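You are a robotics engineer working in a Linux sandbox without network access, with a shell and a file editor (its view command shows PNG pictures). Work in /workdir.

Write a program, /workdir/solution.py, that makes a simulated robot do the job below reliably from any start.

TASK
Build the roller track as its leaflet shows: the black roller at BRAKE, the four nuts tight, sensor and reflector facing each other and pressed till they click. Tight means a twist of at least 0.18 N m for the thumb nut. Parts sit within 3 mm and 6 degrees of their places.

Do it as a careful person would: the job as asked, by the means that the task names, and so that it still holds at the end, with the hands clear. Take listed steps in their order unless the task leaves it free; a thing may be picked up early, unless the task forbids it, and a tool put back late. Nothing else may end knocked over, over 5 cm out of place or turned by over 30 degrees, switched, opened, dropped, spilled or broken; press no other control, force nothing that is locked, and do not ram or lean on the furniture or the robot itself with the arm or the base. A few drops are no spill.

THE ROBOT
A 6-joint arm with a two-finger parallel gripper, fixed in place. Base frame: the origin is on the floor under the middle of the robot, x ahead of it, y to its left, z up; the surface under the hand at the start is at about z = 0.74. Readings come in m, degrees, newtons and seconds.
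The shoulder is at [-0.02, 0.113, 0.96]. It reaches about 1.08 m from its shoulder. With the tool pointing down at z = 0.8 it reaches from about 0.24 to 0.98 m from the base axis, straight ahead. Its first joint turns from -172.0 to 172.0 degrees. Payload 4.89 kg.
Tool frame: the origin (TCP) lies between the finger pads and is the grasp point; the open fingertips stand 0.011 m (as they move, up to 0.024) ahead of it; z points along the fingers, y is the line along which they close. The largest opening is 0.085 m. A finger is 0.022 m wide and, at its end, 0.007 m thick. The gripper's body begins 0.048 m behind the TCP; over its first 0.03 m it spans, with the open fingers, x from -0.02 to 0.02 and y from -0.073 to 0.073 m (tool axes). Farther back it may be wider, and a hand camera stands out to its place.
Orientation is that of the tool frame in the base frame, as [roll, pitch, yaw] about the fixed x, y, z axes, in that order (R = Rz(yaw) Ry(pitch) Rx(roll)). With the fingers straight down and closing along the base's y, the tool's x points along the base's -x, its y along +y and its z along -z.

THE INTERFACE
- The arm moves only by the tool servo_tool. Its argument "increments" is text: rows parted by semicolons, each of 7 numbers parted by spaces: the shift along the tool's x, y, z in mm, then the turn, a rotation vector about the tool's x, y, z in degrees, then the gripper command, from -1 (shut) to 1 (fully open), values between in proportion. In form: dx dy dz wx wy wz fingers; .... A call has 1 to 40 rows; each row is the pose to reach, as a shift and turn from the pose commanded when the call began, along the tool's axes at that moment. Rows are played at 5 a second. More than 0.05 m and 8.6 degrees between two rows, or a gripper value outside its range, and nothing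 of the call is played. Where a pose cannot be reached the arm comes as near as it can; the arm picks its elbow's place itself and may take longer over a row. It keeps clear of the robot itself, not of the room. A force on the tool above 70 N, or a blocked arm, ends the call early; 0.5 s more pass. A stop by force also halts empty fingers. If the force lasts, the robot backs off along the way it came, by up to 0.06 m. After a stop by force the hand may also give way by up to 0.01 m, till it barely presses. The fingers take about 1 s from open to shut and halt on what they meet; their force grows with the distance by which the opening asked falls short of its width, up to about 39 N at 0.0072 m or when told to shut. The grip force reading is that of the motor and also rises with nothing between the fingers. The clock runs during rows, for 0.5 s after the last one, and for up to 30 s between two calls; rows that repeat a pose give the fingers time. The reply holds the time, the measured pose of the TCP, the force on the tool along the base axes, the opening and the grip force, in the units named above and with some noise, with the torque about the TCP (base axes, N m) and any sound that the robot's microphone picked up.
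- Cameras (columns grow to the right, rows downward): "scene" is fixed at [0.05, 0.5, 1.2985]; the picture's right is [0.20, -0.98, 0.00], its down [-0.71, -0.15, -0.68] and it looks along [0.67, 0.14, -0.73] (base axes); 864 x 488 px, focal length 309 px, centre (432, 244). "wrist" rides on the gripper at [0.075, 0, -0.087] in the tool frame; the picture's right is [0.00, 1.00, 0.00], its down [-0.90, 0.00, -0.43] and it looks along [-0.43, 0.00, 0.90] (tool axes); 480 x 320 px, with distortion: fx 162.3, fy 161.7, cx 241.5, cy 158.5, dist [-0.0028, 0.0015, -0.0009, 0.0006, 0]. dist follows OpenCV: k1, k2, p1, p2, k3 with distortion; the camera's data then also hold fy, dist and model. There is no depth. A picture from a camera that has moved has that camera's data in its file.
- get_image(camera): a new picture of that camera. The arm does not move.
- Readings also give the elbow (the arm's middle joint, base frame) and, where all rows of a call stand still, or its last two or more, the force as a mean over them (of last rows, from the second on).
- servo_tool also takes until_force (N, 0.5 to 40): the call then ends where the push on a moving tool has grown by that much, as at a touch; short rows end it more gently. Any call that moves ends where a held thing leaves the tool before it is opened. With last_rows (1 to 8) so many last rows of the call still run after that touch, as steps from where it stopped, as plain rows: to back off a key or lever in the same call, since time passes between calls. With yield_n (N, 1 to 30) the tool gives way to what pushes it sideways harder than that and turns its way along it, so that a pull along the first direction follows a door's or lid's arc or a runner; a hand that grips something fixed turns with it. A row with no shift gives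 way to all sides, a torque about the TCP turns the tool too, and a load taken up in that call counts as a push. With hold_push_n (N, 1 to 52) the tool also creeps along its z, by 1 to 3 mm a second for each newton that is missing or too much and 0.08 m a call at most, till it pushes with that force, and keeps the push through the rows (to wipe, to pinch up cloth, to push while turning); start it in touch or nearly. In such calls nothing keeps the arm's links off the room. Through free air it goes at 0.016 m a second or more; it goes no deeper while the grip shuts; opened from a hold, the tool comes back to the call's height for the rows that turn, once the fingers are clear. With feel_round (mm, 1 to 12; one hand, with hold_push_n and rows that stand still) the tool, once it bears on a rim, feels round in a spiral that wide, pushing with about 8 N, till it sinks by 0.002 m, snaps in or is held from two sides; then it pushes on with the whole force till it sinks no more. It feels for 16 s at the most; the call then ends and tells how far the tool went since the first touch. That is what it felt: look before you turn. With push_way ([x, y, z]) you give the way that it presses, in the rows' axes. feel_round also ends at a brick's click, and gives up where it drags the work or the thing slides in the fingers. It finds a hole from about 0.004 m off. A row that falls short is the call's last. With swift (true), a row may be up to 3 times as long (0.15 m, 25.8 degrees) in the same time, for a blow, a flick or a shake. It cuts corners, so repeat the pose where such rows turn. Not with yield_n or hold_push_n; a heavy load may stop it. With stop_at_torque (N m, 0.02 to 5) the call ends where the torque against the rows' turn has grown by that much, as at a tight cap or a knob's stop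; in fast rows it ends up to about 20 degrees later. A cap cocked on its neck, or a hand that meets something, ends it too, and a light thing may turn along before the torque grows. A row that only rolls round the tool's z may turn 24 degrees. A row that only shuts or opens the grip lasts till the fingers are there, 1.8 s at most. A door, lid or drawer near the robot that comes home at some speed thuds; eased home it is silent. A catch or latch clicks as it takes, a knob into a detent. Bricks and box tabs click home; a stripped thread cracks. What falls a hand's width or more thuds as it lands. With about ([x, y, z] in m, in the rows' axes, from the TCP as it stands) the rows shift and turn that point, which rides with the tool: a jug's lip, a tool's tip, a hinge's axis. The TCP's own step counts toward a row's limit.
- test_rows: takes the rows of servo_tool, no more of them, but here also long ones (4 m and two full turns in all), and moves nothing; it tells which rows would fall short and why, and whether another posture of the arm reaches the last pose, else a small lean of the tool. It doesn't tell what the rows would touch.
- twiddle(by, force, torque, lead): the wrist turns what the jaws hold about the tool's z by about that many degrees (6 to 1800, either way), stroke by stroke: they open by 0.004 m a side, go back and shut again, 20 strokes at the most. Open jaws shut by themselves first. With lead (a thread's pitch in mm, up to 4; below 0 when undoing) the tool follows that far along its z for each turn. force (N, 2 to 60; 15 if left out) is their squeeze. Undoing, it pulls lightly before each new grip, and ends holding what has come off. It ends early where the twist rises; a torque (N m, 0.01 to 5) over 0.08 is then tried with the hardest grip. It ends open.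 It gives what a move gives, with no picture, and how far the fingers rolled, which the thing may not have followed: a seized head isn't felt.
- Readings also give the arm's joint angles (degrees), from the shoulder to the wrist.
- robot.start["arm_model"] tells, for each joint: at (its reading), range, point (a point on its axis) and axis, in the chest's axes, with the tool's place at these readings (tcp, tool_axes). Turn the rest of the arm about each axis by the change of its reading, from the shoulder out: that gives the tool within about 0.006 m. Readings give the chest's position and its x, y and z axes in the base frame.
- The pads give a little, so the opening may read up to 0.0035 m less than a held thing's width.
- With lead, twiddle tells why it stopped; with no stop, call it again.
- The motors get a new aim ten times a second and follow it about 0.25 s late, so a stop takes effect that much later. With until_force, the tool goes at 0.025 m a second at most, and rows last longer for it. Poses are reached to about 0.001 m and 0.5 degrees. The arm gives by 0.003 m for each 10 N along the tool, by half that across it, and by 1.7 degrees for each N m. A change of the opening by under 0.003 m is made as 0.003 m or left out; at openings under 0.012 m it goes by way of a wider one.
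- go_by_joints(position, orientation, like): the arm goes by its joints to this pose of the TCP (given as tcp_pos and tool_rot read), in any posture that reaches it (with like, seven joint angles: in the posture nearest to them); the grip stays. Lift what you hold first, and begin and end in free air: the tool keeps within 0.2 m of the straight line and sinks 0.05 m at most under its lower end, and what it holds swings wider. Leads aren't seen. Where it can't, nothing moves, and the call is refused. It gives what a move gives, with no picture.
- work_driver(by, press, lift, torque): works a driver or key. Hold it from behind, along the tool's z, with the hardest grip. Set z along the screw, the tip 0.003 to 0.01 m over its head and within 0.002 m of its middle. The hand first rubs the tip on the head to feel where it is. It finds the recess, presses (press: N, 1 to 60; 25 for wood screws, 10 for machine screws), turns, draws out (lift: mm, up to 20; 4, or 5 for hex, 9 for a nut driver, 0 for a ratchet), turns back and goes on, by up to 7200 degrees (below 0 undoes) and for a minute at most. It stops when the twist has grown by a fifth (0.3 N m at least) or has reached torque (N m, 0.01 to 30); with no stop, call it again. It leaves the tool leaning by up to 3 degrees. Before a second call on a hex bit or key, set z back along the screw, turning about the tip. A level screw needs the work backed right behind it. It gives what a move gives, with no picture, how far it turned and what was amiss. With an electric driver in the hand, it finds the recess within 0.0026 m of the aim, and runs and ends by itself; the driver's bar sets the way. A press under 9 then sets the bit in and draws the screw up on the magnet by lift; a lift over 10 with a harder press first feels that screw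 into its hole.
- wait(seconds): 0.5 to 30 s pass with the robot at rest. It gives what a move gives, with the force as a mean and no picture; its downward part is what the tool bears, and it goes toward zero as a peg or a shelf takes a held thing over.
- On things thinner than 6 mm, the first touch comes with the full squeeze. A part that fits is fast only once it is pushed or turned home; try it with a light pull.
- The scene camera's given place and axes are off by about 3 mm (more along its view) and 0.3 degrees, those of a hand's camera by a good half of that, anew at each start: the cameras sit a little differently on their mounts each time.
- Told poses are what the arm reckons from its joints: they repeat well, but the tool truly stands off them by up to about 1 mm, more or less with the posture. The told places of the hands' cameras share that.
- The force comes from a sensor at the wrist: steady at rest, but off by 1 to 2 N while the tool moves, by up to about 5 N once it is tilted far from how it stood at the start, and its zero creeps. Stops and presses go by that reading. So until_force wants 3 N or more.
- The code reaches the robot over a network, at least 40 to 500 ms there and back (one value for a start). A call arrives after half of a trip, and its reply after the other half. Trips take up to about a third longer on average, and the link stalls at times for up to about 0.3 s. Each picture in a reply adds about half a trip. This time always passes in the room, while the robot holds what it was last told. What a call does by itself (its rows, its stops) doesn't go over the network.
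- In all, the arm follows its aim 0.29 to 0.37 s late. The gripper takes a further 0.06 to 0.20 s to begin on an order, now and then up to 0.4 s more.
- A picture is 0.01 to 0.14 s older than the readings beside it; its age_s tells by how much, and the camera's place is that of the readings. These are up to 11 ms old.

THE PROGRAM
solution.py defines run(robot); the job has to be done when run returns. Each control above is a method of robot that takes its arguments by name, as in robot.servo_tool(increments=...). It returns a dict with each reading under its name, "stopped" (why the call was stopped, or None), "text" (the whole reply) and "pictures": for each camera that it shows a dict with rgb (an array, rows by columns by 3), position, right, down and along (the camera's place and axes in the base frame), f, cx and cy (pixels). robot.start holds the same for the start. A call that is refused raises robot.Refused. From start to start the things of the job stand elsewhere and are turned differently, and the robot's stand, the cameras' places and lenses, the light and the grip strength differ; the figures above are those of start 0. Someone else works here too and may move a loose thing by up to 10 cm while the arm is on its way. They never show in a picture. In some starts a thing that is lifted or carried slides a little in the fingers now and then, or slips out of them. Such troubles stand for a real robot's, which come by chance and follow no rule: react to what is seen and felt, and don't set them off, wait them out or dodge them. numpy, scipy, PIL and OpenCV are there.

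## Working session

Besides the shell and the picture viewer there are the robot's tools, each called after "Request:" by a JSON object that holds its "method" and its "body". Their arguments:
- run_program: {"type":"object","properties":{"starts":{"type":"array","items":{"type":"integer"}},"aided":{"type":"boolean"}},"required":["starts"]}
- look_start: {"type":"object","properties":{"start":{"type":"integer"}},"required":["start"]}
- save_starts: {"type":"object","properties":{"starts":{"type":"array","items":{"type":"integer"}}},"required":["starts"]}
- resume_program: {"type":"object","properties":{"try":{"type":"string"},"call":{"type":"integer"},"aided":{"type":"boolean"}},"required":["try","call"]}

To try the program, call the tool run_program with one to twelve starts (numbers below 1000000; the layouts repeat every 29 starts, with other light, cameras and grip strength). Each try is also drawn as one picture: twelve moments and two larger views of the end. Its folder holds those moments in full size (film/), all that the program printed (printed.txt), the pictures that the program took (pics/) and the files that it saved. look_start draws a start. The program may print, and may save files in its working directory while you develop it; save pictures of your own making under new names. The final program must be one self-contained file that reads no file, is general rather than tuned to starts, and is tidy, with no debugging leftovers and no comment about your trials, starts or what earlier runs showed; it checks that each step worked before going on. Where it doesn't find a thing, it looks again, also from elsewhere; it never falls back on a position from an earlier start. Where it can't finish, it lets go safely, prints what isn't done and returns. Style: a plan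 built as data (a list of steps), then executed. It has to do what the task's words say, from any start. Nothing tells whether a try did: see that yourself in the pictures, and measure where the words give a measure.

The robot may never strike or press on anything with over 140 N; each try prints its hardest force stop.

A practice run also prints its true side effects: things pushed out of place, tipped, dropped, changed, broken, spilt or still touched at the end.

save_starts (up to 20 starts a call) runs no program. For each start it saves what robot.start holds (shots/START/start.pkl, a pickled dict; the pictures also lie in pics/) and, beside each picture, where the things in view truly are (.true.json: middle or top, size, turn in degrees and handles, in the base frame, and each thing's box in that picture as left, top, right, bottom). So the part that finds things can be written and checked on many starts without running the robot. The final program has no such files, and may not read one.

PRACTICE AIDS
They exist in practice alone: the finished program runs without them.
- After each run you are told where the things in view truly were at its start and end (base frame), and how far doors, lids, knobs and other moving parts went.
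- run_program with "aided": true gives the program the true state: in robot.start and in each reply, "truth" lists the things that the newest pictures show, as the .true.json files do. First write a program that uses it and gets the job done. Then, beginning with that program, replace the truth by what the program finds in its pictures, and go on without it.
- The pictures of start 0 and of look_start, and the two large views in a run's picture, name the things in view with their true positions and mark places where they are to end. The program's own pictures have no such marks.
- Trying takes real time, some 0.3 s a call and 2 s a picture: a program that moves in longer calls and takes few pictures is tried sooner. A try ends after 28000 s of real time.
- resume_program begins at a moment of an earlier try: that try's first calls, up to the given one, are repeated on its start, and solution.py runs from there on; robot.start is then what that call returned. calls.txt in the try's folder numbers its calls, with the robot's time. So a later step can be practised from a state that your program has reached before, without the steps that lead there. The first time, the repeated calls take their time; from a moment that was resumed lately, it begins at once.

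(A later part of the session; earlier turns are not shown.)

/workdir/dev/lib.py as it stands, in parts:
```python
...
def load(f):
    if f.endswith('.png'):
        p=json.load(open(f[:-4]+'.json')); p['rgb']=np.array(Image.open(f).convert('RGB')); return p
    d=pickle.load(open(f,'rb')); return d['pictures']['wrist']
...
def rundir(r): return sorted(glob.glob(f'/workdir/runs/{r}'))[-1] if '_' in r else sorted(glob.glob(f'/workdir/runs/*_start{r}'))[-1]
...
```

Request:
{"method": "run_program", "body": {"starts": [1053,1092,1095,31,1090,61,62,1048,1067,95], "aided": true}}

```text
start 1053: the program ran to its end; ended at 1827 s after 501 calls; force stops 0; side effects: none; picture: runs/036_start1053/film.png
truly, at the start (base frame, m): track frame middle [0.549, 0.559, 0.784], turned -46.0 degrees; black brake roller middle [0.283, 0.753, 0.761], turned -62.0 degrees; blue roller middle [0.226, 0.859, 0.761], turned -62.0 degrees; blue roller middle [0.254, 0.806, 0.761], turned -62.0 degrees; blue roller middle [0.311, 0.701, 0.761], turned -62.0 degrees; blue roller middle [0.741, 0.358, 0.761], turned -44.0 degrees; blue roller middle [0.784, 0.317, 0.761], turned -44.0 degrees; blue roller middle [0.827, 0.275, 0.761], turned -44.0 degrees; guide rail middle [0.408, 0.324, 0.748], turned 134.0 degrees; guide rail middle [0.512, 0.334, 0.748], turned 134.0 degrees; end stop middle [0.58, 0.198, 0.758], turned 34.0 degrees; thumb nut middle [0.243, 0.513, 0.747], turned -110.0 degrees; thumb nut middle [0.682, 0.144, 0.747], turned -111.0 degrees; thumb nut middle [0.377, 0.527, 0.747], turned 61.0 degrees; thumb nut middle [0.781, 0.15, 0.747], turned 171.0 degrees; light sensor middle [0.623, 0.304, 0.751], turned 55.0 degrees
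truly, at the end (base frame, m): track frame middle [0.548, 0.559, 0.784], turned -47.0 degrees; black brake roller middle [0.449, 0.666, 0.787], turned -47.0 degrees; blue roller middle [0.606, 0.499, 0.787], turned -47.0 degrees; blue roller middle [0.512, 0.599, 0.787], turned -47.0 degrees; blue roller middle [0.543, 0.566, 0.787], turned -47.0 degrees; blue roller middle [0.48, 0.632, 0.787], turned -47.0 degrees; blue roller middle [0.575, 0.532, 0.787], turned -47.0 degrees; blue roller middle [0.638, 0.466, 0.787], turned -47.0 degrees; guide rail middle [0.586, 0.607, 0.808], turned 133.0 degrees; guide rail middle [0.499, 0.523, 0.808], turned 133.0 degrees; end stop middle [0.664, 0.437, 0.802], turned 133.0 degrees; thumb nut middle [0.507, 0.69, 0.823], turned -135.0 degrees; thumb nut middle [0.578, 0.44, 0.823], turned -86.0 degrees; thumb nut middle [0.42, 0.607, 0.823], turned 49.0 degrees; thumb nut middle [0.665, 0.523, 0.823], turned -171.0 degrees; light sensor middle [0.529, 0.457, 0.822], turned -46.0 degrees
The roller track is built.

start 1092: the program ran to its end; ended at 1734 s after 532 calls; force stops 0; side effects: none; picture: runs/036_start1092/film.png
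truly, at the start (base frame, m): track frame middle [0.528, 0.593, 0.784], turned -40.0 degrees; black brake roller middle [0.296, 0.801, 0.761], turned -42.0 degrees; blue roller middle [0.206, 0.881, 0.761], turned -42.0 degrees; blue roller middle [0.251, 0.841, 0.761], turned -42.0 degrees; blue roller middle [0.34, 0.761, 0.761], turned -42.0 degrees; blue roller middle [0.699, 0.434, 0.761], turned -43.0 degrees; blue roller middle [0.742, 0.393, 0.761], turned -43.0 degrees; blue roller middle [0.786, 0.352, 0.761], turned -43.0 degrees; guide rail middle [0.411, 0.356, 0.748], turned -42.0 degrees; guide rail middle [0.395, 0.495, 0.748], turned -53.0 degrees; end stop middle [0.86, 0.272, 0.758], turned 126.0 degrees; thumb nut middle [0.279, 0.519, 0.747], turned 165.0 degrees; thumb nut middle [0.61, 0.177, 0.747], turned 96.0 degrees; thumb nut middle [0.206, 0.55, 0.747], turned -104.0 degrees; thumb nut middle [0.714, 0.232, 0.747], turned -143.0 degrees; light sensor middle [0.552, 0.295, 0.751], turned 112.0 degrees
truly, at the end (base frame, m): track frame middle [0.528, 0.593, 0.784], turned -40.0 degrees; black brake roller middle [0.418, 0.688, 0.787], turned -40.0 degrees; blue roller middle [0.628, 0.509, 0.787], turned -40.0 degrees; blue roller middle [0.592, 0.539, 0.787], turned -40.0 degrees; blue roller middle [0.488, 0.629, 0.787], turned -40.0 degrees; blue roller middle [0.454, 0.658, 0.787], turned -40.0 degrees; blue roller middle [0.523, 0.599, 0.787], turned -40.0 degrees; blue roller middle [0.558, 0.569, 0.787], turned -40.0 degrees; guide rail middle [0.484, 0.552, 0.808], turned -40.0 degrees; guide rail middle [0.561, 0.644, 0.808], turned -40.0 degrees; end stop middle [0.657, 0.484, 0.802], turned 139.0 degrees; thumb nut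 middle [0.396, 0.627, 0.823], turned 168.0 degrees; thumb nut middle [0.571, 0.478, 0.823], turned 104.0 degrees; thumb nut middle [0.474, 0.718, 0.823], turned -123.0 degrees; thumb nut middle [0.649, 0.569, 0.823], turned -129.0 degrees; light sensor middle [0.52, 0.489, 0.822], turned -40.0 degrees
put on guide rail 1: the guide rail isn't in its seat
put on guide rail 1: the guide rail sits badly in the fingers
start thumb nut 1: stopped in row 6: the held thing left the tool; the commanded
The roller track is built.

start 1095: the program ran to its end; ended at 1824 s after 530 calls; force stops 0; side effects: none; picture: runs/036_start1095/film.png
truly, at the start (base frame, m): track frame middle [0.655, 0.481, 0.784], turned -47.0 degrees; black brake roller middle [0.464, 0.725, 0.761], turned -62.0 degrees; blue roller middle [0.408, 0.831, 0.761], turned -62.0 degrees; blue roller middle [0.436, 0.778, 0.761], turned -62.0 degrees; blue roller middle [0.492, 0.672, 0.761], turned -62.0 degrees; blue roller middle [0.873, 0.307, 0.761], turned -29.0 degrees; blue roller middle [0.925, 0.278, 0.761], turned -29.0 degrees; blue roller middle [0.977, 0.249, 0.761], turned -29.0 degrees; guide rail middle [0.459, 0.376, 0.748], turned -51.0 degrees; guide rail middle [0.495, 0.448, 0.748], turned -47.0 degrees; end stop middle [0.725, 0.155, 0.758], turned -67.0 degrees; thumb nut middle [0.339, 0.578, 0.747], turned 81.0 degrees; thumb nut middle [0.87, 0.19, 0.747], turned -18.0 degrees; thumb nut middle [0.361, 0.684, 0.747], turned 84.0 degrees; thumb nut middle [0.818, 0.15, 0.747], turned -140.0 degrees; light sensor middle [0.677, 0.244, 0.751], turned 49.0 degrees
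truly, at the end (base frame, m): track frame middle [0.654, 0.48, 0.784], turned -47.0 degrees; black brake roller middle [0.555, 0.588, 0.787], turned -47.0 degrees; blue roller middle [0.743, 0.386, 0.787], turned -47.0 degrees; blue roller middle [0.649, 0.487, 0.787], turned -47.0 degrees; blue roller middle [0.618, 0.521, 0.787], turned -47.0 degrees; blue roller middle [0.587, 0.554, 0.787], turned -47.0 degrees; blue roller middle [0.711, 0.42, 0.787], turned -47.0 degrees; blue roller middle [0.68, 0.453, 0.787], turned -47.0 degrees; guide rail middle [0.605, 0.446, 0.808], turned -47.0 degrees; guide rail middle [0.693, 0.527, 0.808], turned -47.0 degrees; end stop middle [0.769, 0.358, 0.802], turned -47.0 degrees; thumb nut middle [0.527, 0.53, 0.823], turned 48.0 degrees; thumb nut middle [0.771, 0.443, 0.823], turned -23.0 degrees; thumb nut middle [0.615, 0.611, 0.823], turned 41.0 degrees; thumb nut middle [0.683, 0.361, 0.823], turned -146.0 degrees; light sensor middle [0.634, 0.379, 0.822], turned -47.0 degrees
put on guide rail 2: the guide rail sits badly in the fingers
The roller track is built.

start 31: the program ran to its end; ended at 1943 s after 604 calls; force stops 0; side effects: none; picture: runs/036_start31/film.png
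truly, at the start (base frame, m): track frame middle [0.659, 0.539, 0.784], turned 135.0 degrees; black brake roller middle [0.42, 0.749, 0.761], turned -38.0 degrees; blue roller middle [0.325, 0.823, 0.761], turned -38.0 degrees; blue roller middle [0.373, 0.786, 0.761], turned -38.0 degrees; blue roller middle [0.467, 0.712, 0.761], turned -38.0 degrees; blue roller middle [0.838, 0.332, 0.761], turned -35.0 degrees; blue roller middle [0.887, 0.297, 0.761], turned -35.0 degrees; blue roller middle [0.936, 0.263, 0.761], turned -35.0 degrees; guide rail middle [0.484, 0.366, 0.748], turned -43.0 degrees; guide rail middle [0.521, 0.461, 0.748], turned -47.0 degrees; end stop middle [0.744, 0.252, 0.758], turned 103.0 degrees; thumb nut middle [0.271, 0.514, 0.747], turned -89.0 degrees; thumb nut middle [0.697, 0.135, 0.747], turned 27.0 degrees; thumb nut middle [0.333, 0.564, 0.747], turned -11.0 degrees; thumb nut middle [0.925, 0.149, 0.747], turned 7.0 degrees; light sensor middle [0.655, 0.283, 0.751], turned -104.0 degrees
truly, at the end (base frame, m): track frame middle [0.658, 0.539, 0.784], turned 135.0 degrees; black brake roller middle [0.761, 0.435, 0.787], turned -45.0 degrees; blue roller middle [0.567, 0.631, 0.787], turned -45.0 degrees; blue roller middle [0.6, 0.598, 0.787], turned -45.0 degrees; blue roller middle [0.696, 0.501, 0.787], turned -45.0 degrees; blue roller middle [0.632, 0.566, 0.787], turned -45.0 degrees; blue roller middle [0.729, 0.468, 0.787], turned -45.0 degrees; blue roller middle [0.663, 0.533, 0.787], turned -45.0 degrees; guide rail middle [0.706, 0.576, 0.808], turned -46.0 degrees; guide rail middle [0.621, 0.491, 0.808], turned -45.0 degrees; end stop middle [0.54, 0.658, 0.802], turned 135.0 degrees; thumb nut middle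 [0.625, 0.657, 0.823], turned -133.0 degrees; thumb nut middle [0.702, 0.409, 0.823], turned 41.0 degrees; thumb nut middle [0.787, 0.494, 0.823], turned -49.0 degrees; thumb nut middle [0.54, 0.572, 0.823], turned 36.0 degrees; light sensor middle [0.675, 0.641, 0.822], turned 135.0 degrees
put on the sensor: the sensor can't be got at
The roller track is built.

start 1090: the program ran to its end; ended at 1811 s after 517 calls; force stops 0; side effects: none; picture: runs/036_start1090/film.png
truly, at the start (base frame, m): track frame middle [0.641, 0.538, 0.784], turned -44.0 degrees; black brake roller middle [0.449, 0.823, 0.761], turned -60.0 degrees; blue roller middle [0.389, 0.927, 0.761], turned -60.0 degrees; blue roller middle [0.419, 0.875, 0.761], turned -60.0 degrees; blue roller middle [0.479, 0.771, 0.761], turned -60.0 degrees; blue roller middle [0.848, 0.386, 0.761], turned -30.0 degrees; blue roller middle [0.9, 0.356, 0.761], turned -30.0 degrees; blue roller middle [0.952, 0.326, 0.761], turned -30.0 degrees; guide rail middle [0.44, 0.387, 0.748], turned -47.0 degrees; guide rail middle [0.503, 0.436, 0.748], turned -44.0 degrees; end stop middle [0.911, 0.121, 0.758], turned 170.0 degrees; thumb nut middle [0.297, 0.511, 0.747], turned 136.0 degrees; thumb nut middle [0.795, 0.133, 0.747], turned 99.0 degrees; thumb nut middle [0.353, 0.6, 0.747], turned -116.0 degrees; thumb nut middle [0.721, 0.093, 0.747], turned -69.0 degrees; light sensor middle [0.684, 0.223, 0.751], turned -152.0 degrees
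truly, at the end (base frame, m): track frame middle [0.641, 0.537, 0.784], turned -44.0 degrees; black brake roller middle [0.535, 0.637, 0.787], turned -44.0 degrees; blue roller middle [0.569, 0.606, 0.787], turned -44.0 degrees; blue roller middle [0.734, 0.447, 0.787], turned -44.0 degrees; blue roller middle [0.635, 0.543, 0.787], turned -44.0 degrees; blue roller middle [0.602, 0.575, 0.787], turned -44.0 degrees; blue roller middle [0.668, 0.51, 0.787], turned -44.0 degrees; blue roller middle [0.7, 0.478, 0.787], turned -44.0 degrees; guide rail middle [0.592, 0.5, 0.808], turned -44.0 degrees; guide rail middle [0.676, 0.586, 0.808], turned -44.0 degrees; end stop middle [0.761, 0.421, 0.802], turned -44.0 degrees; thumb nut middle [0.594, 0.666, 0.823], turned 105.0 degrees; thumb nut middle [0.676, 0.42, 0.823], turned 105.0 degrees; thumb nut middle [0.51, 0.579, 0.823], turned -142.0 degrees; thumb nut middle [0.759, 0.506, 0.823], turned -58.0 degrees; light sensor middle [0.626, 0.435, 0.822], turned -44.0 degrees
put on guide rail 2: the fingers missed the guide rail
The roller track is built.

start 61: the program ran to its end; ended at 1634 s after 488 calls; force stops 0; side effects: none; picture: runs/036_start61/film.png
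truly, at the start (base frame, m): track frame middle [0.604, 0.46, 0.784], turned 129.0 degrees; black brake roller middle [0.385, 0.729, 0.761], turned -40.0 degrees; blue roller middle [0.292, 0.806, 0.761], turned -40.0 degrees; blue roller middle [0.338, 0.768, 0.761], turned -40.0 degrees; blue roller middle [0.431, 0.691, 0.761], turned -40.0 degrees; blue roller middle [0.8, 0.312, 0.761], turned -49.0 degrees; blue roller middle [0.839, 0.267, 0.761], turned -49.0 degrees; blue roller middle [0.878, 0.221, 0.761], turned -49.0 degrees; guide rail middle [0.475, 0.323, 0.748], turned -44.0 degrees; guide rail middle [0.491, 0.357, 0.748], turned -46.0 degrees; end stop middle [0.985, 0.136, 0.758], turned 76.0 degrees; thumb nut middle [0.252, 0.534, 0.747], turned 144.0 degrees; thumb nut middle [0.717, 0.042, 0.747], turned 135.0 degrees; thumb nut middle [0.324, 0.54, 0.747], turned 142.0 degrees; thumb nut middle [0.679, 0.105, 0.747], turned -152.0 degrees; light sensor middle [0.643, 0.184, 0.751], turned 91.0 degrees
truly, at the end (base frame, m): track frame middle [0.603, 0.459, 0.784], turned 129.0 degrees; black brake roller middle [0.695, 0.346, 0.787], turned -51.0 degrees; blue roller middle [0.522, 0.56, 0.787], turned -51.0 degrees; blue roller middle [0.552, 0.525, 0.787], turned -51.0 degrees; blue roller middle [0.637, 0.418, 0.787], turned -51.0 degrees; blue roller middle [0.667, 0.382, 0.787], turned -51.0 degrees; blue roller middle [0.58, 0.489, 0.787], turned -51.0 degrees; blue roller middle [0.608, 0.454, 0.787], turned -51.0 degrees; guide rail middle [0.654, 0.491, 0.808], turned -51.0 degrees; guide rail middle [0.561, 0.415, 0.808], turned -51.0 degrees; end stop middle [0.498, 0.59, 0.802], turned 129.0 degrees; thumb nut middle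 [0.583, 0.58, 0.823], turned 122.0 degrees; thumb nut middle [0.489, 0.504, 0.823], turned 179.0 degrees; thumb nut middle [0.727, 0.401, 0.823], turned 88.0 degrees; thumb nut middle [0.634, 0.326, 0.823], turned -148.0 degrees; light sensor middle [0.63, 0.559, 0.822], turned 129.0 degrees
put on guide rail 2: the fingers missed the guide rail
The roller track is built.

start 62: the program ran to its end; ended at 1704 s after 507 calls; force stops 0; side effects: none; picture: runs/036_start62/film.png
truly, at the start (base frame, m): track frame middle [0.704, 0.517, 0.784], turned -48.0 degrees; black brake roller middle [0.501, 0.754, 0.761], turned -32.0 degrees; blue roller middle [0.4, 0.819, 0.761], turned -32.0 degrees; blue roller middle [0.451, 0.787, 0.761], turned -32.0 degrees; blue roller middle [0.552, 0.722, 0.761], turned -32.0 degrees; blue roller middle [0.931, 0.384, 0.761], turned -48.0 degrees; blue roller middle [0.971, 0.34, 0.761], turned -48.0 degrees; blue roller middle [1.011, 0.295, 0.761], turned -48.0 degrees; guide rail middle [0.511, 0.388, 0.748], turned -43.0 degrees; guide rail middle [0.503, 0.479, 0.748], turned -45.0 degrees; end stop middle [0.808, 0.033, 0.758], turned 37.0 degrees; thumb nut middle [0.359, 0.524, 0.747], turned -66.0 degrees; thumb nut middle [0.859, 0.124, 0.747], turned -107.0 degrees; thumb nut middle [0.404, 0.68, 0.747], turned 172.0 degrees; thumb nut middle [0.765, 0.16, 0.747], turned 3.0 degrees; light sensor middle [0.743, 0.266, 0.751], turned -175.0 degrees
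truly, at the end (base frame, m): track frame middle [0.69, 0.507, 0.784], turned -48.0 degrees; black brake roller middle [0.592, 0.615, 0.787], turned -48.0 degrees; blue roller middle [0.778, 0.411, 0.787], turned -48.0 degrees; blue roller middle [0.747, 0.446, 0.787], turned -48.0 degrees; blue roller middle [0.685, 0.514, 0.787], turned -48.0 degrees; blue roller middle [0.716, 0.479, 0.787], turned -47.0 degrees; blue roller middle [0.654, 0.546, 0.787], turned 132.0 degrees; blue roller middle [0.623, 0.58, 0.787], turned -48.0 degrees; guide rail middle [0.64, 0.473, 0.808], turned -48.0 degrees; guide rail middle [0.728, 0.553, 0.808], turned -48.0 degrees; end stop middle [0.803, 0.382, 0.802], turned 133.0 degrees; thumb nut middle [0.651, 0.638, 0.823], turned -85.0 degrees; thumb nut middle [0.717, 0.387, 0.823], turned -109.0 degrees; thumb nut middle [0.806, 0.468, 0.823], turned -1.0 degrees; thumb nut middle [0.563, 0.557, 0.823], turned 13.0 degrees; light sensor middle [0.669, 0.405, 0.822], turned -48.0 degrees
The roller track is built.

start 1048: the program ran to its end; ended at 1741 s after 505 calls; force stops 0; side effects: none; picture: runs/036_start1048/film.png
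truly, at the start (base frame, m): track frame middle [0.704, 0.517, 0.784], turned -48.0 degrees; black brake roller middle [0.501, 0.754, 0.761], turned -32.0 degrees; blue roller middle [0.4, 0.819, 0.761], turned -32.0 degrees; blue roller middle [0.451, 0.787, 0.761], turned -32.0 degrees; blue roller middle [0.552, 0.722, 0.761], turned -32.0 degrees; blue roller middle [0.931, 0.384, 0.761], turned -48.0 degrees; blue roller middle [0.971, 0.34, 0.761], turned -48.0 degrees; blue roller middle [1.011, 0.295, 0.761], turned -48.0 degrees; guide rail middle [0.511, 0.388, 0.748], turned -43.0 degrees; guide rail middle [0.503, 0.479, 0.748], turned -45.0 degrees; end stop middle [0.808, 0.033, 0.758], turned 37.0 degrees; thumb nut middle [0.359, 0.524, 0.747], turned -66.0 degrees; thumb nut middle [0.859, 0.124, 0.747], turned -107.0 degrees; thumb nut middle [0.404, 0.68, 0.747], turned 172.0 degrees; thumb nut middle [0.765, 0.16, 0.747], turned 3.0 degrees; light sensor middle [0.743, 0.266, 0.751], turned -175.0 degrees
truly, at the end (base frame, m): track frame middle [0.689, 0.505, 0.784], turned -48.0 degrees; black brake roller middle [0.59, 0.612, 0.787], turned -47.0 degrees; blue roller middle [0.777, 0.408, 0.787], turned -48.0 degrees; blue roller middle [0.745, 0.443, 0.787], turned -48.0 degrees; blue roller middle [0.715, 0.477, 0.787], turned -48.0 degrees; blue roller middle [0.684, 0.51, 0.787], turned -48.0 degrees; blue roller middle [0.652, 0.544, 0.787], turned -48.0 degrees; blue roller middle [0.622, 0.578, 0.787], turned -48.0 degrees; guide rail middle [0.639, 0.469, 0.808], turned -48.0 degrees; guide rail middle [0.728, 0.551, 0.808], turned -48.0 degrees; end stop middle [0.802, 0.38, 0.802], turned 132.0 degrees; thumb nut middle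 [0.805, 0.466, 0.823], turned -106.0 degrees; thumb nut middle [0.717, 0.385, 0.823], turned -90.0 degrees; thumb nut middle [0.65, 0.636, 0.823], turned 138.0 degrees; thumb nut middle [0.562, 0.555, 0.823], turned 16.0 degrees; light sensor middle [0.668, 0.403, 0.822], turned -48.0 degrees
The roller track is built.

start 1067: the program ran to its end; ended at 1665 s after 504 calls; force stops 0; side effects: none; picture: runs/036_start1067/film.png
truly, at the start (base frame, m): track frame middle [0.441, 0.528, 0.784], turned -46.0 degrees; black brake roller middle [0.319, 0.835, 0.761], turned -38.0 degrees; blue roller middle [0.225, 0.909, 0.761], turned -38.0 degrees; blue roller middle [0.272, 0.872, 0.761], turned -38.0 degrees; blue roller middle [0.367, 0.798, 0.761], turned -38.0 degrees; blue roller middle [0.743, 0.43, 0.761], turned -43.0 degrees; blue roller middle [0.787, 0.389, 0.761], turned -43.0 degrees; blue roller middle [0.831, 0.348, 0.761], turned -43.0 degrees; guide rail middle [0.377, 0.297, 0.748], turned -37.0 degrees; guide rail middle [0.368, 0.404, 0.748], turned -50.0 degrees; end stop middle [0.656, 0.205, 0.758], turned -78.0 degrees; thumb nut middle [0.202, 0.522, 0.747], turned 152.0 degrees; thumb nut middle [0.495, 0.151, 0.747], turned 34.0 degrees; thumb nut middle [0.254, 0.708, 0.747], turned 10.0 degrees; thumb nut middle [0.777, 0.223, 0.747], turned 124.0 degrees; light sensor middle [0.603, 0.373, 0.751], turned 63.0 degrees
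truly, at the end (base frame, m): track frame middle [0.44, 0.528, 0.784], turned -46.0 degrees; black brake roller middle [0.34, 0.633, 0.787], turned -46.0 degrees; blue roller middle [0.5, 0.468, 0.787], turned -46.0 degrees; blue roller middle [0.436, 0.534, 0.787], turned -46.0 degrees; blue roller middle [0.403, 0.567, 0.787], turned -46.0 degrees; blue roller middle [0.371, 0.601, 0.787], turned -46.0 degrees; blue roller middle [0.467, 0.501, 0.787], turned -46.0 degrees; blue roller middle [0.531, 0.435, 0.787], turned -46.0 degrees; guide rail middle [0.391, 0.491, 0.808], turned -46.0 degrees; guide rail middle [0.477, 0.576, 0.808], turned -46.0 degrees; end stop middle [0.557, 0.407, 0.802], turned -46.0 degrees; thumb nut middle [0.312, 0.575, 0.823], turned 133.0 degrees; thumb nut middle [0.472, 0.409, 0.823], turned 45.0 degrees; thumb nut middle [0.398, 0.658, 0.823], turned -18.0 degrees; thumb nut middle [0.558, 0.493, 0.823], turned 128.0 degrees; light sensor middle [0.422, 0.426, 0.822], turned -47.0 degrees
The roller track is built.

start 95: the program ran to its end; ended at 1799 s after 599 calls; force stops 0; side effects: none; picture: runs/036_start95/film.png
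truly, at the start (base frame, m): track frame middle [0.676, 0.582, 0.784], turned -44.0 degrees; black brake roller middle [0.418, 0.773, 0.761], turned -37.0 degrees; blue roller middle [0.322, 0.845, 0.761], turned -37.0 degrees; blue roller middle [0.37, 0.809, 0.761], turned -37.0 degrees; blue roller middle [0.466, 0.738, 0.761], turned -37.0 degrees; blue roller middle [0.923, 0.459, 0.761], turned -31.0 degrees; blue roller middle [0.975, 0.428, 0.761], turned -31.0 degrees; blue roller middle [1.026, 0.397, 0.761], turned -31.0 degrees; guide rail middle [0.585, 0.346, 0.748], turned -56.0 degrees; guide rail middle [0.428, 0.413, 0.748], turned -45.0 degrees; end stop middle [0.763, 0.153, 0.758], turned 47.0 degrees; thumb nut middle [0.418, 0.498, 0.747], turned 5.0 degrees; thumb nut middle [0.849, 0.1, 0.747], turned -151.0 degrees; thumb nut middle [0.488, 0.577, 0.747], turned -35.0 degrees; thumb nut middle [0.881, 0.212, 0.747], turned -56.0 degrees; light sensor middle [0.765, 0.326, 0.751], turned -50.0 degrees
truly, at the end (base frame, m): track frame middle [0.652, 0.556, 0.784], turned -44.0 degrees; black brake roller middle [0.547, 0.658, 0.787], turned -44.0 degrees; blue roller middle [0.746, 0.467, 0.787], turned -44.0 degrees; blue roller middle [0.713, 0.499, 0.787], turned -44.0 degrees; blue roller middle [0.679, 0.531, 0.787], turned -44.0 degrees; blue roller middle [0.613, 0.594, 0.787], turned -44.0 degrees; blue roller middle [0.646, 0.562, 0.787], turned -44.0 degrees; blue roller middle [0.58, 0.627, 0.787], turned -44.0 degrees; guide rail middle [0.688, 0.605, 0.808], turned -44.0 degrees; guide rail middle [0.604, 0.519, 0.808], turned -44.0 degrees; end stop middle [0.772, 0.44, 0.802], turned 136.0 degrees; thumb nut middle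 [0.771, 0.525, 0.823], turned 46.0 degrees; thumb nut middle [0.687, 0.439, 0.823], turned -150.0 degrees; thumb nut middle [0.522, 0.599, 0.823], turned -78.0 degrees; thumb nut middle [0.605, 0.685, 0.823], turned -46.0 degrees; light sensor middle [0.638, 0.454, 0.822], turned -44.0 degrees
put on guide rail 1: the fingers met something at the guide rail
start thumb nut 2: the thumb nut sits badly in the fingers
The roller track is built.
```

```bash
cd /workdir; for s in 1092 1095 1090 61 95; do echo "=========== $s"; grep -v "^ *err" runs/036_start$s/log.txt | grep -B9 -A1 "TROUBLE" | cut -c1-200; done
```

```text
=========== 1092
  shows 0.8 0.95 [1.53 0.23 9.21 0.05 -0.11 -0.01]
   #169 t355 servo  21 p [-7.69 44.25 170.22] F [-0.  -0.3  0.4] w 85.2 
   #170 picture
  frame 0.74 [528.88 594.04 -40.41]
  shows 0.67 0.63 [0.04 -0.91 3.57 0.23 0.22 0.01]
   #171 t360 servo  18 p [5.92 53.71 169.52] F [ 0.2 -0.4 -0.1] w 85.2 
   #172 picture
  frame 0.67 [529.05 593.93 -40.40]
  shows 0.82 0.78 [-2.37 -0.07 4.11 -0.21 -1.10 -0.52]
!! TROUBLE the guide rail isn't in its seat
 recover
--
   #185 picture
  observe 0.4s 8 new: gone:
   #186 t389 servo  4 p [38.13 -255.85 71.32] F [-0.3 -0.3  0.2] w 26.4 
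   #187 t392 servo {'until_force': 6} 10 p [37.84 -255.97 38.92] F [-0.5 -0.   0. ] w 26.4 
   #188 t394 servo {'until_force': 6} 8 p [38.02 -255.56 26.52] F [ 0.6 -0.2  0.2] w 26.4 
   #189 t395 servo  1 p [38.02 -255.56 26.52] F [ 0.4 -0.   0.5] w 16.1 
   #190 t398 servo  8 p [37.83 -256.11 77.12] F [ 0.3 -0.1 -0.9] w 16.1 
   #191 picture
  held 0.67 0.87 [-0.98 0.68 -1.27 0.00 0.63 0.20]
!! TROUBLE the guide rail sits badly in the fingers
 recover
--
 take
   #230 t487 servo  8 p [-142.30 -217.47 96.62] F [0.2 0.1 0.3] w 36.5 
   #231 picture
  observe 0.1s 7 new: gone:
   #232 t489 servo  4 p [-142.29 -217.32 71.82] F [ 0.2 -0.4  0.7] w 36.5 
   #233 t492 servo {'until_force': 6} 10 p [-142.38 -217.53 38.72] F [-0.2 -0.2  0.5] w 36.5 
   #234 t494 servo {'until_force': 6} 7 p [-142.52 -217.52 27.22] F [-0.4 -0.3  0.3] w 36.5 
   #235 t495 servo  1 p [-141.87 -216.58 27.42] F [ 0.1 -0.2  0.6] w 25.7 
   #236 t497 servo  8 p [-142.45 -217.60 63.82] F [-0.3 -0.3 -0.7] w 0.0 stopped in row 6: the held thing left the tool; the commanded pose is now the measured one
!! TROUBLE stopped in row 6: the held thing left the tool; the commanded pose is now the measured one
 recover
=========== 1095
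   #167 picture
  observe 0.1s 8 new: gone:
   #168 t371 servo  4 p [-81.78 -212.59 72.46] F [ 0.5 -0.1 -0.2] w 25.9 
   #169 t374 servo {'until_force': 6} 10 p [-81.64 -212.45 38.36] F [1.2 0.8 0.2] w 25.9 
   #170 t376 servo {'until_force': 6} 7 p [-81.63 -212.59 26.86] F [ 0.6 -0.2  0.1] w 25.9 
   #171 t377 servo  1 p [-81.62 -212.87 26.76] F [1.1 0.3 0.3] w 15.9 
   #172 t380 servo  8 p [-81.88 -213.45 76.76] F [ 1.   0.  -1.3] w 15.9 
   #173 picture
  held 0.37 0.43 [0.28 -0.39 -0.28 -0.00 -0.11 0.34]
!! TROUBLE the guide rail sits badly in the fingers
 recover
=========== 1090
 take
   #165 t388 servo  13 p [-65.09 -246.44 96.70] F [ 0.3 -0.2 -0.4] w 26.0 
   #166 picture
  observe 0.1s 9 new: gone:
   #167 t390 servo  4 p [-65.09 -246.87 72.10] F [ 0.4  0.1 -0.4] w 26.0 
   #168 t393 servo {'until_force': 6} 10 p [-65.24 -247.01 38.50] F [ 0.6  0.3 -0.2] w 26.0 
   #169 t395 servo {'until_force': 6} 7 p [-65.24 -247.01 26.60] F [ 0.5 -0.5 -0.4] w 26.0 
   #170 t397 servo  1 p [-65.24 -247.01 26.70] F [ 0.5 -0.2 -0.5] w 0.0 
   #171 t399 servo  1 p [-65.24 -247.01 26.70] F [ 0.7 -0.3 -0.2] w 26.0 
!! TROUBLE the fingers missed the guide rail
 recover
=========== 61
 take
   #164 t345 servo  8 p [-0.17 189.74 96.97] F [-0.2  0.3  0.9] w 26.0 
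   #165 picture
  observe 0.1s 8 new: gone:
   #166 t347 servo  4 p [1.33 188.89 71.77] F [-0.4 -0.3  0.5] w 26.0 
   #167 t350 servo {'until_force': 6} 10 p [0.80 189.19 39.07] F [0.3 0.1 0.8] w 26.0 
   #168 t352 servo {'until_force': 6} 8 p [0.77 188.83 26.87] F [-0.2  0.3  1.1] w 26.0 
   #169 t354 servo  1 p [0.83 188.91 26.97] F [-0.8  0.3  0.4] w 0.0 
   #170 t355 servo  1 p [0.83 188.91 26.97] F [-0.4  0.   0.2] w 26.0 
!! TROUBLE the fingers missed the guide rail
 recover
=========== 95
 route 0.1s guide rail [  98. -231.    8.] [(0, 79, 0), (0, 81, 0)]
 take
   #180 t351 servo  20 p [70.90 -193.39 96.92] F [ 0.1  0.4 -0.2] w 26.4 
   #181 picture
  observe 0.1s 8 new: gone:
   #182 t352 servo  4 p [72.51 -193.92 71.62] F [0.1 0.3 0.1] w 26.4 
   #183 t355 servo {'until_force': 6} 10 p [72.30 -193.99 40.02] F [-0.3  0.   3.1] w 26.4 
   #184 t356 servo {'until_force': 6} 8 p [72.38 -193.78 40.02] F [0.2 0.5 1. ] w 26.4 stopped in row 3: touch
   #185 t358 servo {'until_force': 6} 8 p [72.45 -193.71 40.02] F [-0.1  0.4  0.5] w 26.4 stopped in row 3: touch
!! TROUBLE the fingers met something at the guide rail
 recover
--
  held 0.3 0.75 [3.21 -0.03 -0.08 -0.00 0.00 -0.00]
  frame 0.81 [651.44 556.09 -43.83]
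   #280 t694 servo  2 p [-121.95 62.73 130.82] F [ 0.4  0.3 -0.4] w 25.2 
   #281 picture
  held 0.33 0.5 [10.50 -0.11 0.02 -0.00 -0.00 -0.00]
  frame 0.85 [651.50 555.97 -43.83]
   #282 t695 servo  2 p [-116.52 68.81 130.92] F [ 0.2 -0.2 -0.6] w 25.2 
   #283 picture
  held 0.17 0.96 [-3.48 -0.09 0.08 0.00 0.00 0.00]
!! TROUBLE the thumb nut sits badly in the fingers
 recover
```

```bash
cd /workdir; sed -n '/== put on the sensor/,$p' runs/036_start31/log.txt | grep -v "^ *err\| servo " | cut -c1-230 | head -150
```

```text
== put on the sensor
 mount sensor
 study
   #415 picture
  observe 0.2s 1 new: gone:
   #417 picture
  observe 0.1s 1 new: gone:
  attitudes [(-21, [1, 0, 0]), (-84, [-1, 0, 0])]
 route 0.0s sensor [ 180. -179.   11.] None
 stations
   #419 picture
  observe 0.1s 1 new: gone:
 route 3.8s sensor [ 180. -179.   11.] [(46, 78, 0.0), (45, 30, 0.0), (0, -63, 0.0), (0, -7, 0.0)]
 take
   #421 picture
  observe 0.2s 0 new: gone: sensor[ 180 -179   11]0.83(0.43, 0.71, 1.0)
 survey
   #423 picture
  observe 0.2s 1 new: sensor[ 182 -167   11]0.58(0.79, 0.79, 0.53) gone:
   #425 picture
  observe 0.3s 1 new: sensor[ 179 -180   11]0.88(0.82, 0.91, 1.0) gone: sensor[ 182 -167   11]0.58(0.79, 0.79, 0.53)
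   #427 picture
  observe 0.1s 1 new: gone:
 study
   #429 picture
  observe 0.3s 1 new: sensor[ 179 -180   11]0.67(0.53, 0.74, 1.0) gone:
 study
   #431 picture
  observe 0.2s 1 new: gone:
   #433 picture
  observe 0.1s 1 new: gone:
  attitudes [(-21, [1, 0, 0]), (-81, [-1, 0, 0])]
 route 0.0s sensor [ 180. -179.   11.] None
 stations
   #435 picture
  observe 0.1s 1 new: gone:
 route 3.7s sensor [ 180. -179.   11.] [(46, 79, 0.0), (45, 30, 0.0), (0, -63, 0.0), (0, -7, 0.0)]
 take
   #437 picture
  observe 0.2s 0 new: gone: sensor[ 180 -179   11]0.84(0.53, 0.74, 1.0)
 survey
   #439 picture
  observe 0.0s 0 new: gone:
   #441 picture
  observe 0.7s 0 new: gone:
   #443 picture
  observe 0.2s 1 new: sensor[ 179 -178   11]0.81(0.58, 0.93, 1.0) gone:
 study
   #445 picture
  observe 0.3s 1 new: sensor[ 180 -179   11]0.93(0.95, 0.93, 1.0) gone:
 study
   #447 picture
  observe 0.1s 1 new: gone:
   #449 picture
  observe 0.2s 1 new: gone:
  attitudes [(-28, [1, 0, 0]), (-83, [-1, 0, 0])]
 route 0.0s sensor [ 179. -179.   11.] None
 stations
   #451 picture
  observe 0.1s 1 new: gone:
 route 3.6s sensor [ 179. -179.   11.] [(46, 78, 0.0), (45, 30, 0.0), (0, -63, 0.0), (0, -7, 0.0)]
 take
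   #453 picture
  observe 0.2s 0 new: gone: sensor[ 179 -179   11]0.89(0.95, 0.93, 1.0)
 survey
   #455 picture
  observe 0.2s 0 new: gone:
   #457 picture
  observe 0.3s 0 new: gone:
   #459 picture
  observe 0.3s 1 new: sensor[ 177 -178   13]0.72(0.51, 0.83, 1.0) gone:
 study
   #461 picture
  observe 0.2s 1 new: sensor[ 179 -180   11]0.83(0.81, 0.83, 1.0) gone:
 study
   #463 picture
  observe 0.2s 1 new: gone:
   #465 picture
  observe 0.1s 1 new: gone:
  attitudes [(-15, [1, 0, 0]), (-75, [-1, 0, 0])]
 route 0.0s sensor [ 179. -179.   11.] None
 stations
   #467 picture
  observe 0.1s 1 new: gone:
 route 3.6s sensor [ 179. -179.   11.] [(46, 78, 0.0), (45, 30, 0.0), (0, -63, 0.0), (0, -7, 0.0)]
 take
   #469 picture
  observe 0.2s 0 new: gone: sensor[ 179 -179   11]0.87(0.81, 0.83, 1.0)
 survey
   #471 picture
  observe 0.1s 0 new: gone:
   #473 picture
  observe 0.2s 0 new: gone:
   #475 picture
  observe 0.2s 1 new: sensor[ 179 -179   11]0.70(0.87, 0.85, 0.65) gone:
 study
   #477 picture
  observe 0.2s 1 new: sensor[ 180 -180   11]0.80(0.75, 0.83, 1.0) gone:
 study
   #479 picture
  observe 0.2s 1 new: gone:
   #481 picture
  observe 0.1s 1 new: gone:
  attitudes [(-27, [1, 0, 0]), (-86, [-1, 0, 0])]
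 route 0.0s sensor [ 179. -179.   11.] None
 stations
   #483 picture
  observe 0.1s 1 new: gone:
 route 3.6s sensor [ 179. -179.   11.] [(46, 79, 0.0), (45, 30, 0.0), (0, -63, 0.0), (0, -7, 0.0)]
 take
   #485 picture
  observe 0.2s 0 new: gone: sensor[ 179 -179   11]0.78(0.75, 0.83, 1.0)
 survey
   #487 picture
  observe 0.4s 0 new: gone:
   #489 picture
  observe 0.7s 0 new: gone:
   #491 picture
  observe 0.4s 1 new: sensor[ 180 -180   11]0.93(0.91, 0.93, 1.0) gone:
 study
   #493 picture
  observe 0.3s 1 new: sensor[ 179 -179   11]0.91(0.91, 0.91, 1.0) gone:
 study
   #495 picture
  observe 0.2s 1 new: gone:
   #497 picture
  observe 0.1s 1 new: gone:
  attitudes [(-20, [1, 0, 0]), (-71, [-1, 0, 0])]
 route 0.0s sensor [ 179. -179.   11.] None
 stations
   #499 picture
  observe 0.1s 1 new: gone:
 route 3.8s sensor [ 179. -179.   11.] [(46, 78, 0.0), (45, 30, 0.0), (0, -63, 0.0), (0, -7, 0.0)]
 take
   #501 picture
  observe 0.2s 0 new: gone: sensor[ 179 -179   11]0.89(0.91, 0.91, 1.0)
 survey
   #503 picture
  observe 0.2s 0 new: gone:
   #505 picture
  observe 0.6s 1 new: sensor[ 180 -180    9]0.61(0.49, 0.67, 1.0) gone:
   #507 picture
  observe 0.2s 1 new: gone:
 study
   #509 picture
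  observe 0.3s 1 new: sensor[ 180 -179   11]0.93(0.95, 0.91, 1.0) gone:
 study
   #511 picture
  observe 0.1s 1 new: gone:
   #513 picture
```

```bash
cd /workdir/dev; rm -f c.png; cat ov.py; python3 ov.py 1 3 036_start31:421r 036_start31:421c 036_start31:429r 036_start1092:168r 036_start1092:170 036_start1092:191r 036_start1095:173r 036_start1090:166 036_start61:165 036_start95:181 036_start95:281r 036_start95:283r
```

```text
from lib import *
# ov.py scale cols run:n[c|r][@x0,y0,x1,y1] ...
sc=float(sys.argv[1]); ims=[]; run=None; crop=None
for a in sys.argv[3:]:
    if '@' in a: a,c=a.split('@'); crop=[int(int(x)*sc) for x in c.split(',')] if c else None
    if ':' in a: run,a=a.split(':')
    v=rv(run,int(a.rstrip('cr')))
    im=overlay(v,sc,[] if a[-1] in 'rc' else None,classes(v) if a[-1]=='c' else None)
    if crop: im=im[crop[1]:crop[3],crop[0]:crop[2]].copy()
    cv2.putText(im,f'{run}:{a}',(3,14),0,.5,(255,0,255),1); ims.append(im)
sheet(ims,int(sys.argv[2]))
```

View /workdir/dev/c.png

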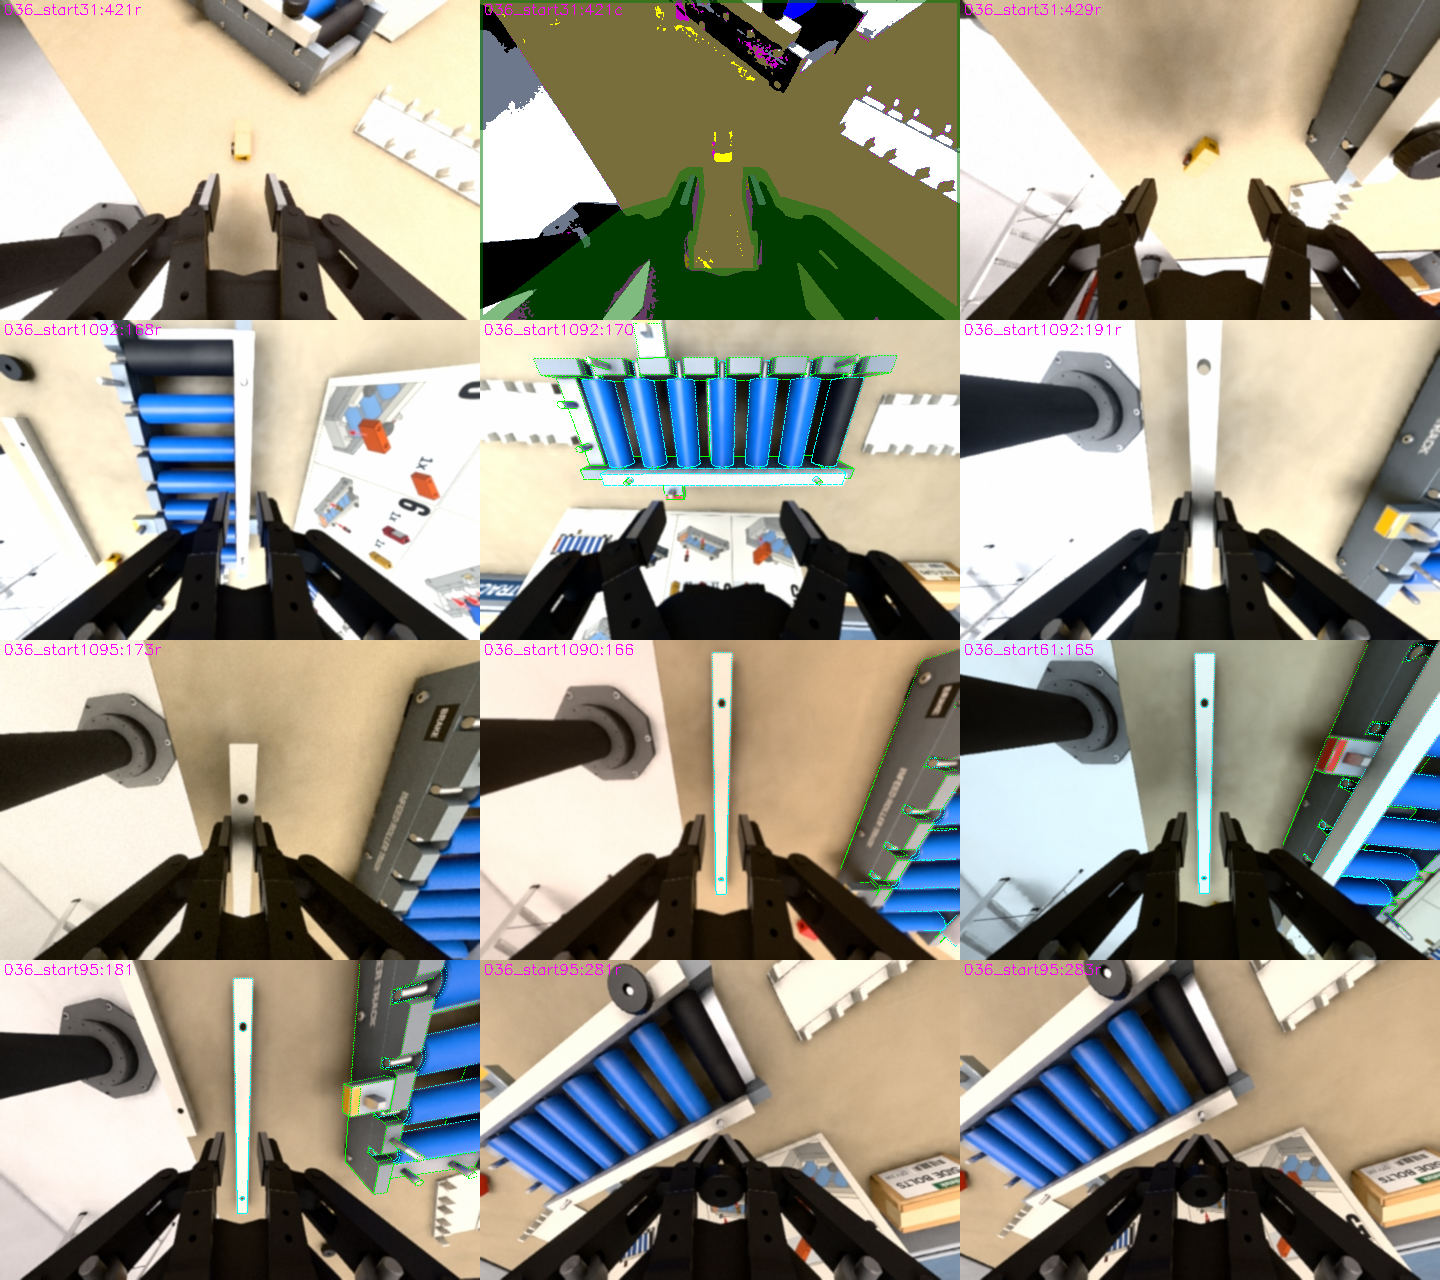

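```bash
cd /workdir/dev; cat t21.py; cat > t55.py <<'EOF'
from lib import *
def rails(r,n):
    d=pickle.load(open(f'{rundir(r)}/v{n:03d}.pkl','rb')); return [(np.round(1000*np.array(t['centre'])).tolist(),t['yaw']) for t in d['truth'] if 'rail' in t['name']]
for r,n in (('036_start1090',166),('036_start61',165),('036_start95',181),('036_start1095',167)):
    ns=sorted(int(f[-7:-4]) for f in glob.glob(rundir(r)+'/v*.pkl')); i=ns.index(n)
    print(r); [print('  ',k,rails(r,k)) for k in ns[i:i+2]]
EOF
python3 t55.py; python3 t21.py 036_start95 | grep -i nut | head -30;  python3 t21.py 036_start1092 | grep -i rail
```

```text
# held fits, redone, against truth
from lib import *
import collections,re,types
from multiprocessing import Pool
def one(r):
    out=[]; L=open(rundir(r)+'/log.txt').read().split('\n')
    for i,l in enumerate(L):
        if not l.startswith('  held'): continue
        n=int([x for x in L[max(i-4,0):i] if 'picture' in x][-1].split()[0][1:]); v=rv(r,n)
        if not v.held: continue
        t=v.things[-1]; off=np.array(l.split('[')[1].rstrip(']').split(),float); h=v.tool.inv*t.pose
        h=Pose(h.p-off[:3],turn(off[3:],1).T@h.R)
        b=types.SimpleNamespace(held=Thing(t.kind,h),grasp=min(t.kind.grasps+t.kind.turning,key=lambda g:np.abs((g.tool*h).six).max()))
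        Bench.measure_held(b,v); a=b.fitted; p=b.held.pose
        key=t.kind.name.split()[-1]; tr=[x for x in v.truth or [] if key in x['name']]
        if not tr: tr=[dict(centre=(v.tool*p).p/1000,tilt=None)]
        x=min(tr,key=lambda x:np.linalg.norm(1000*np.array(x['centre'])-t.pose.p)); c=v.tool.inv(1000*np.array(x['centre']))
        if np.linalg.norm(c-p.p)>25: continue
        new=np.r_[p.p-h.p,Pose(R=p.R@h.R.T).six[3:]]
        out.append((t.kind.name+('' if b.grasp in t.kind.grasps else ' T'),r[1:3]+r[9:]+'#'+str(n),a,float(l.split()[1]),p.p-c,new,off,x['tilt']))
    return out
if __name__=='__main__':
    runs=[os.path.basename(r) for a in sys.argv[1:] if not a.startswith('-') for r in sorted(glob.glob('/workdir/runs/'+a+'*'))]
    R=sum(Pool(4).map(one,runs),[]); S=collections.defaultdict(list)
    for o in R: S[o[0]].append(o)
    for k,A in S.items():
        E=np.array([o[4] for o in A]); N=np.array([o[5] for o in A]); a=np.array([o[2] for o in A])
        print(f'{k:12s} n{len(A)} agree med {np.median(a):.2f} (old {np.median([o[3] for o in A]):.2f}) low',[(round(float(o[2]),2),o[1]) for o in sorted(A,key=lambda o:o[2])[:3]],'err med',np.median(E,0),'sd',E.std(0))
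        for o in A:
            if np.abs(o[4]-np.median(E,0)).max()>2 or abs(o[5][4])>2 or abs(o[5][0])>3: print('     ',o[1],round(o[2],2),'err',o[4],'new',o[5],'old',o[6][[0,2,4]],'tilt',o[7])
036_start1090
   166 [([440.0, 387.0, 748.0], -47.0), ([677.0, 587.0, 808.0], -44.0)]
   176 [([526.0, 387.0, 748.0], -46.0), ([677.0, 587.0, 808.0], -44.0)]
036_start61
   165 [([475.0, 323.0, 748.0], -44.0), ([562.0, 415.0, 808.0], -51.0)]
   175 [([550.0, 331.0, 748.0], -45.0), ([562.0, 415.0, 808.0], -51.0)]
036_start95
   181 [([585.0, 346.0, 748.0], -56.0), ([428.0, 413.0, 748.0], -45.0)]
   190 [([521.0, 405.0, 748.0], -56.0), ([428.0, 413.0, 748.0], -45.0)]
036_start1095
   167 [([459.0, 376.0, 748.0], -51.0), ([693.0, 527.0, 808.0], -47.0)]
   173 [([494.0, 328.0, 797.0], -52.0), ([693.0, 527.0, 808.0], -47.0)]
thumb nut    n9 agree med 0.76 (old 0.76) low [(0.62, '3695#243'), (0.68, '3695#347'), (0.7, '3695#245')] err med [ 0.61 -0.26 -0.2 ] sd [0.2  0.23 0.36]
thumb nut T  n2 agree med 0.94 (old 0.94) low [(0.87, '3695#393'), (1.0, '3695#391')] err med [ 0.69 -0.28 -1.13] sd [0.32 0.28 0.29]
guide rail   n7 agree med 0.98 (old 0.98) low [(0.67, '361092#191'), (0.7, '361092#156'), (0.98, '361092#158')] err med [-0.44  0.87 -1.7 ] sd [1.05 0.41 0.28]
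```

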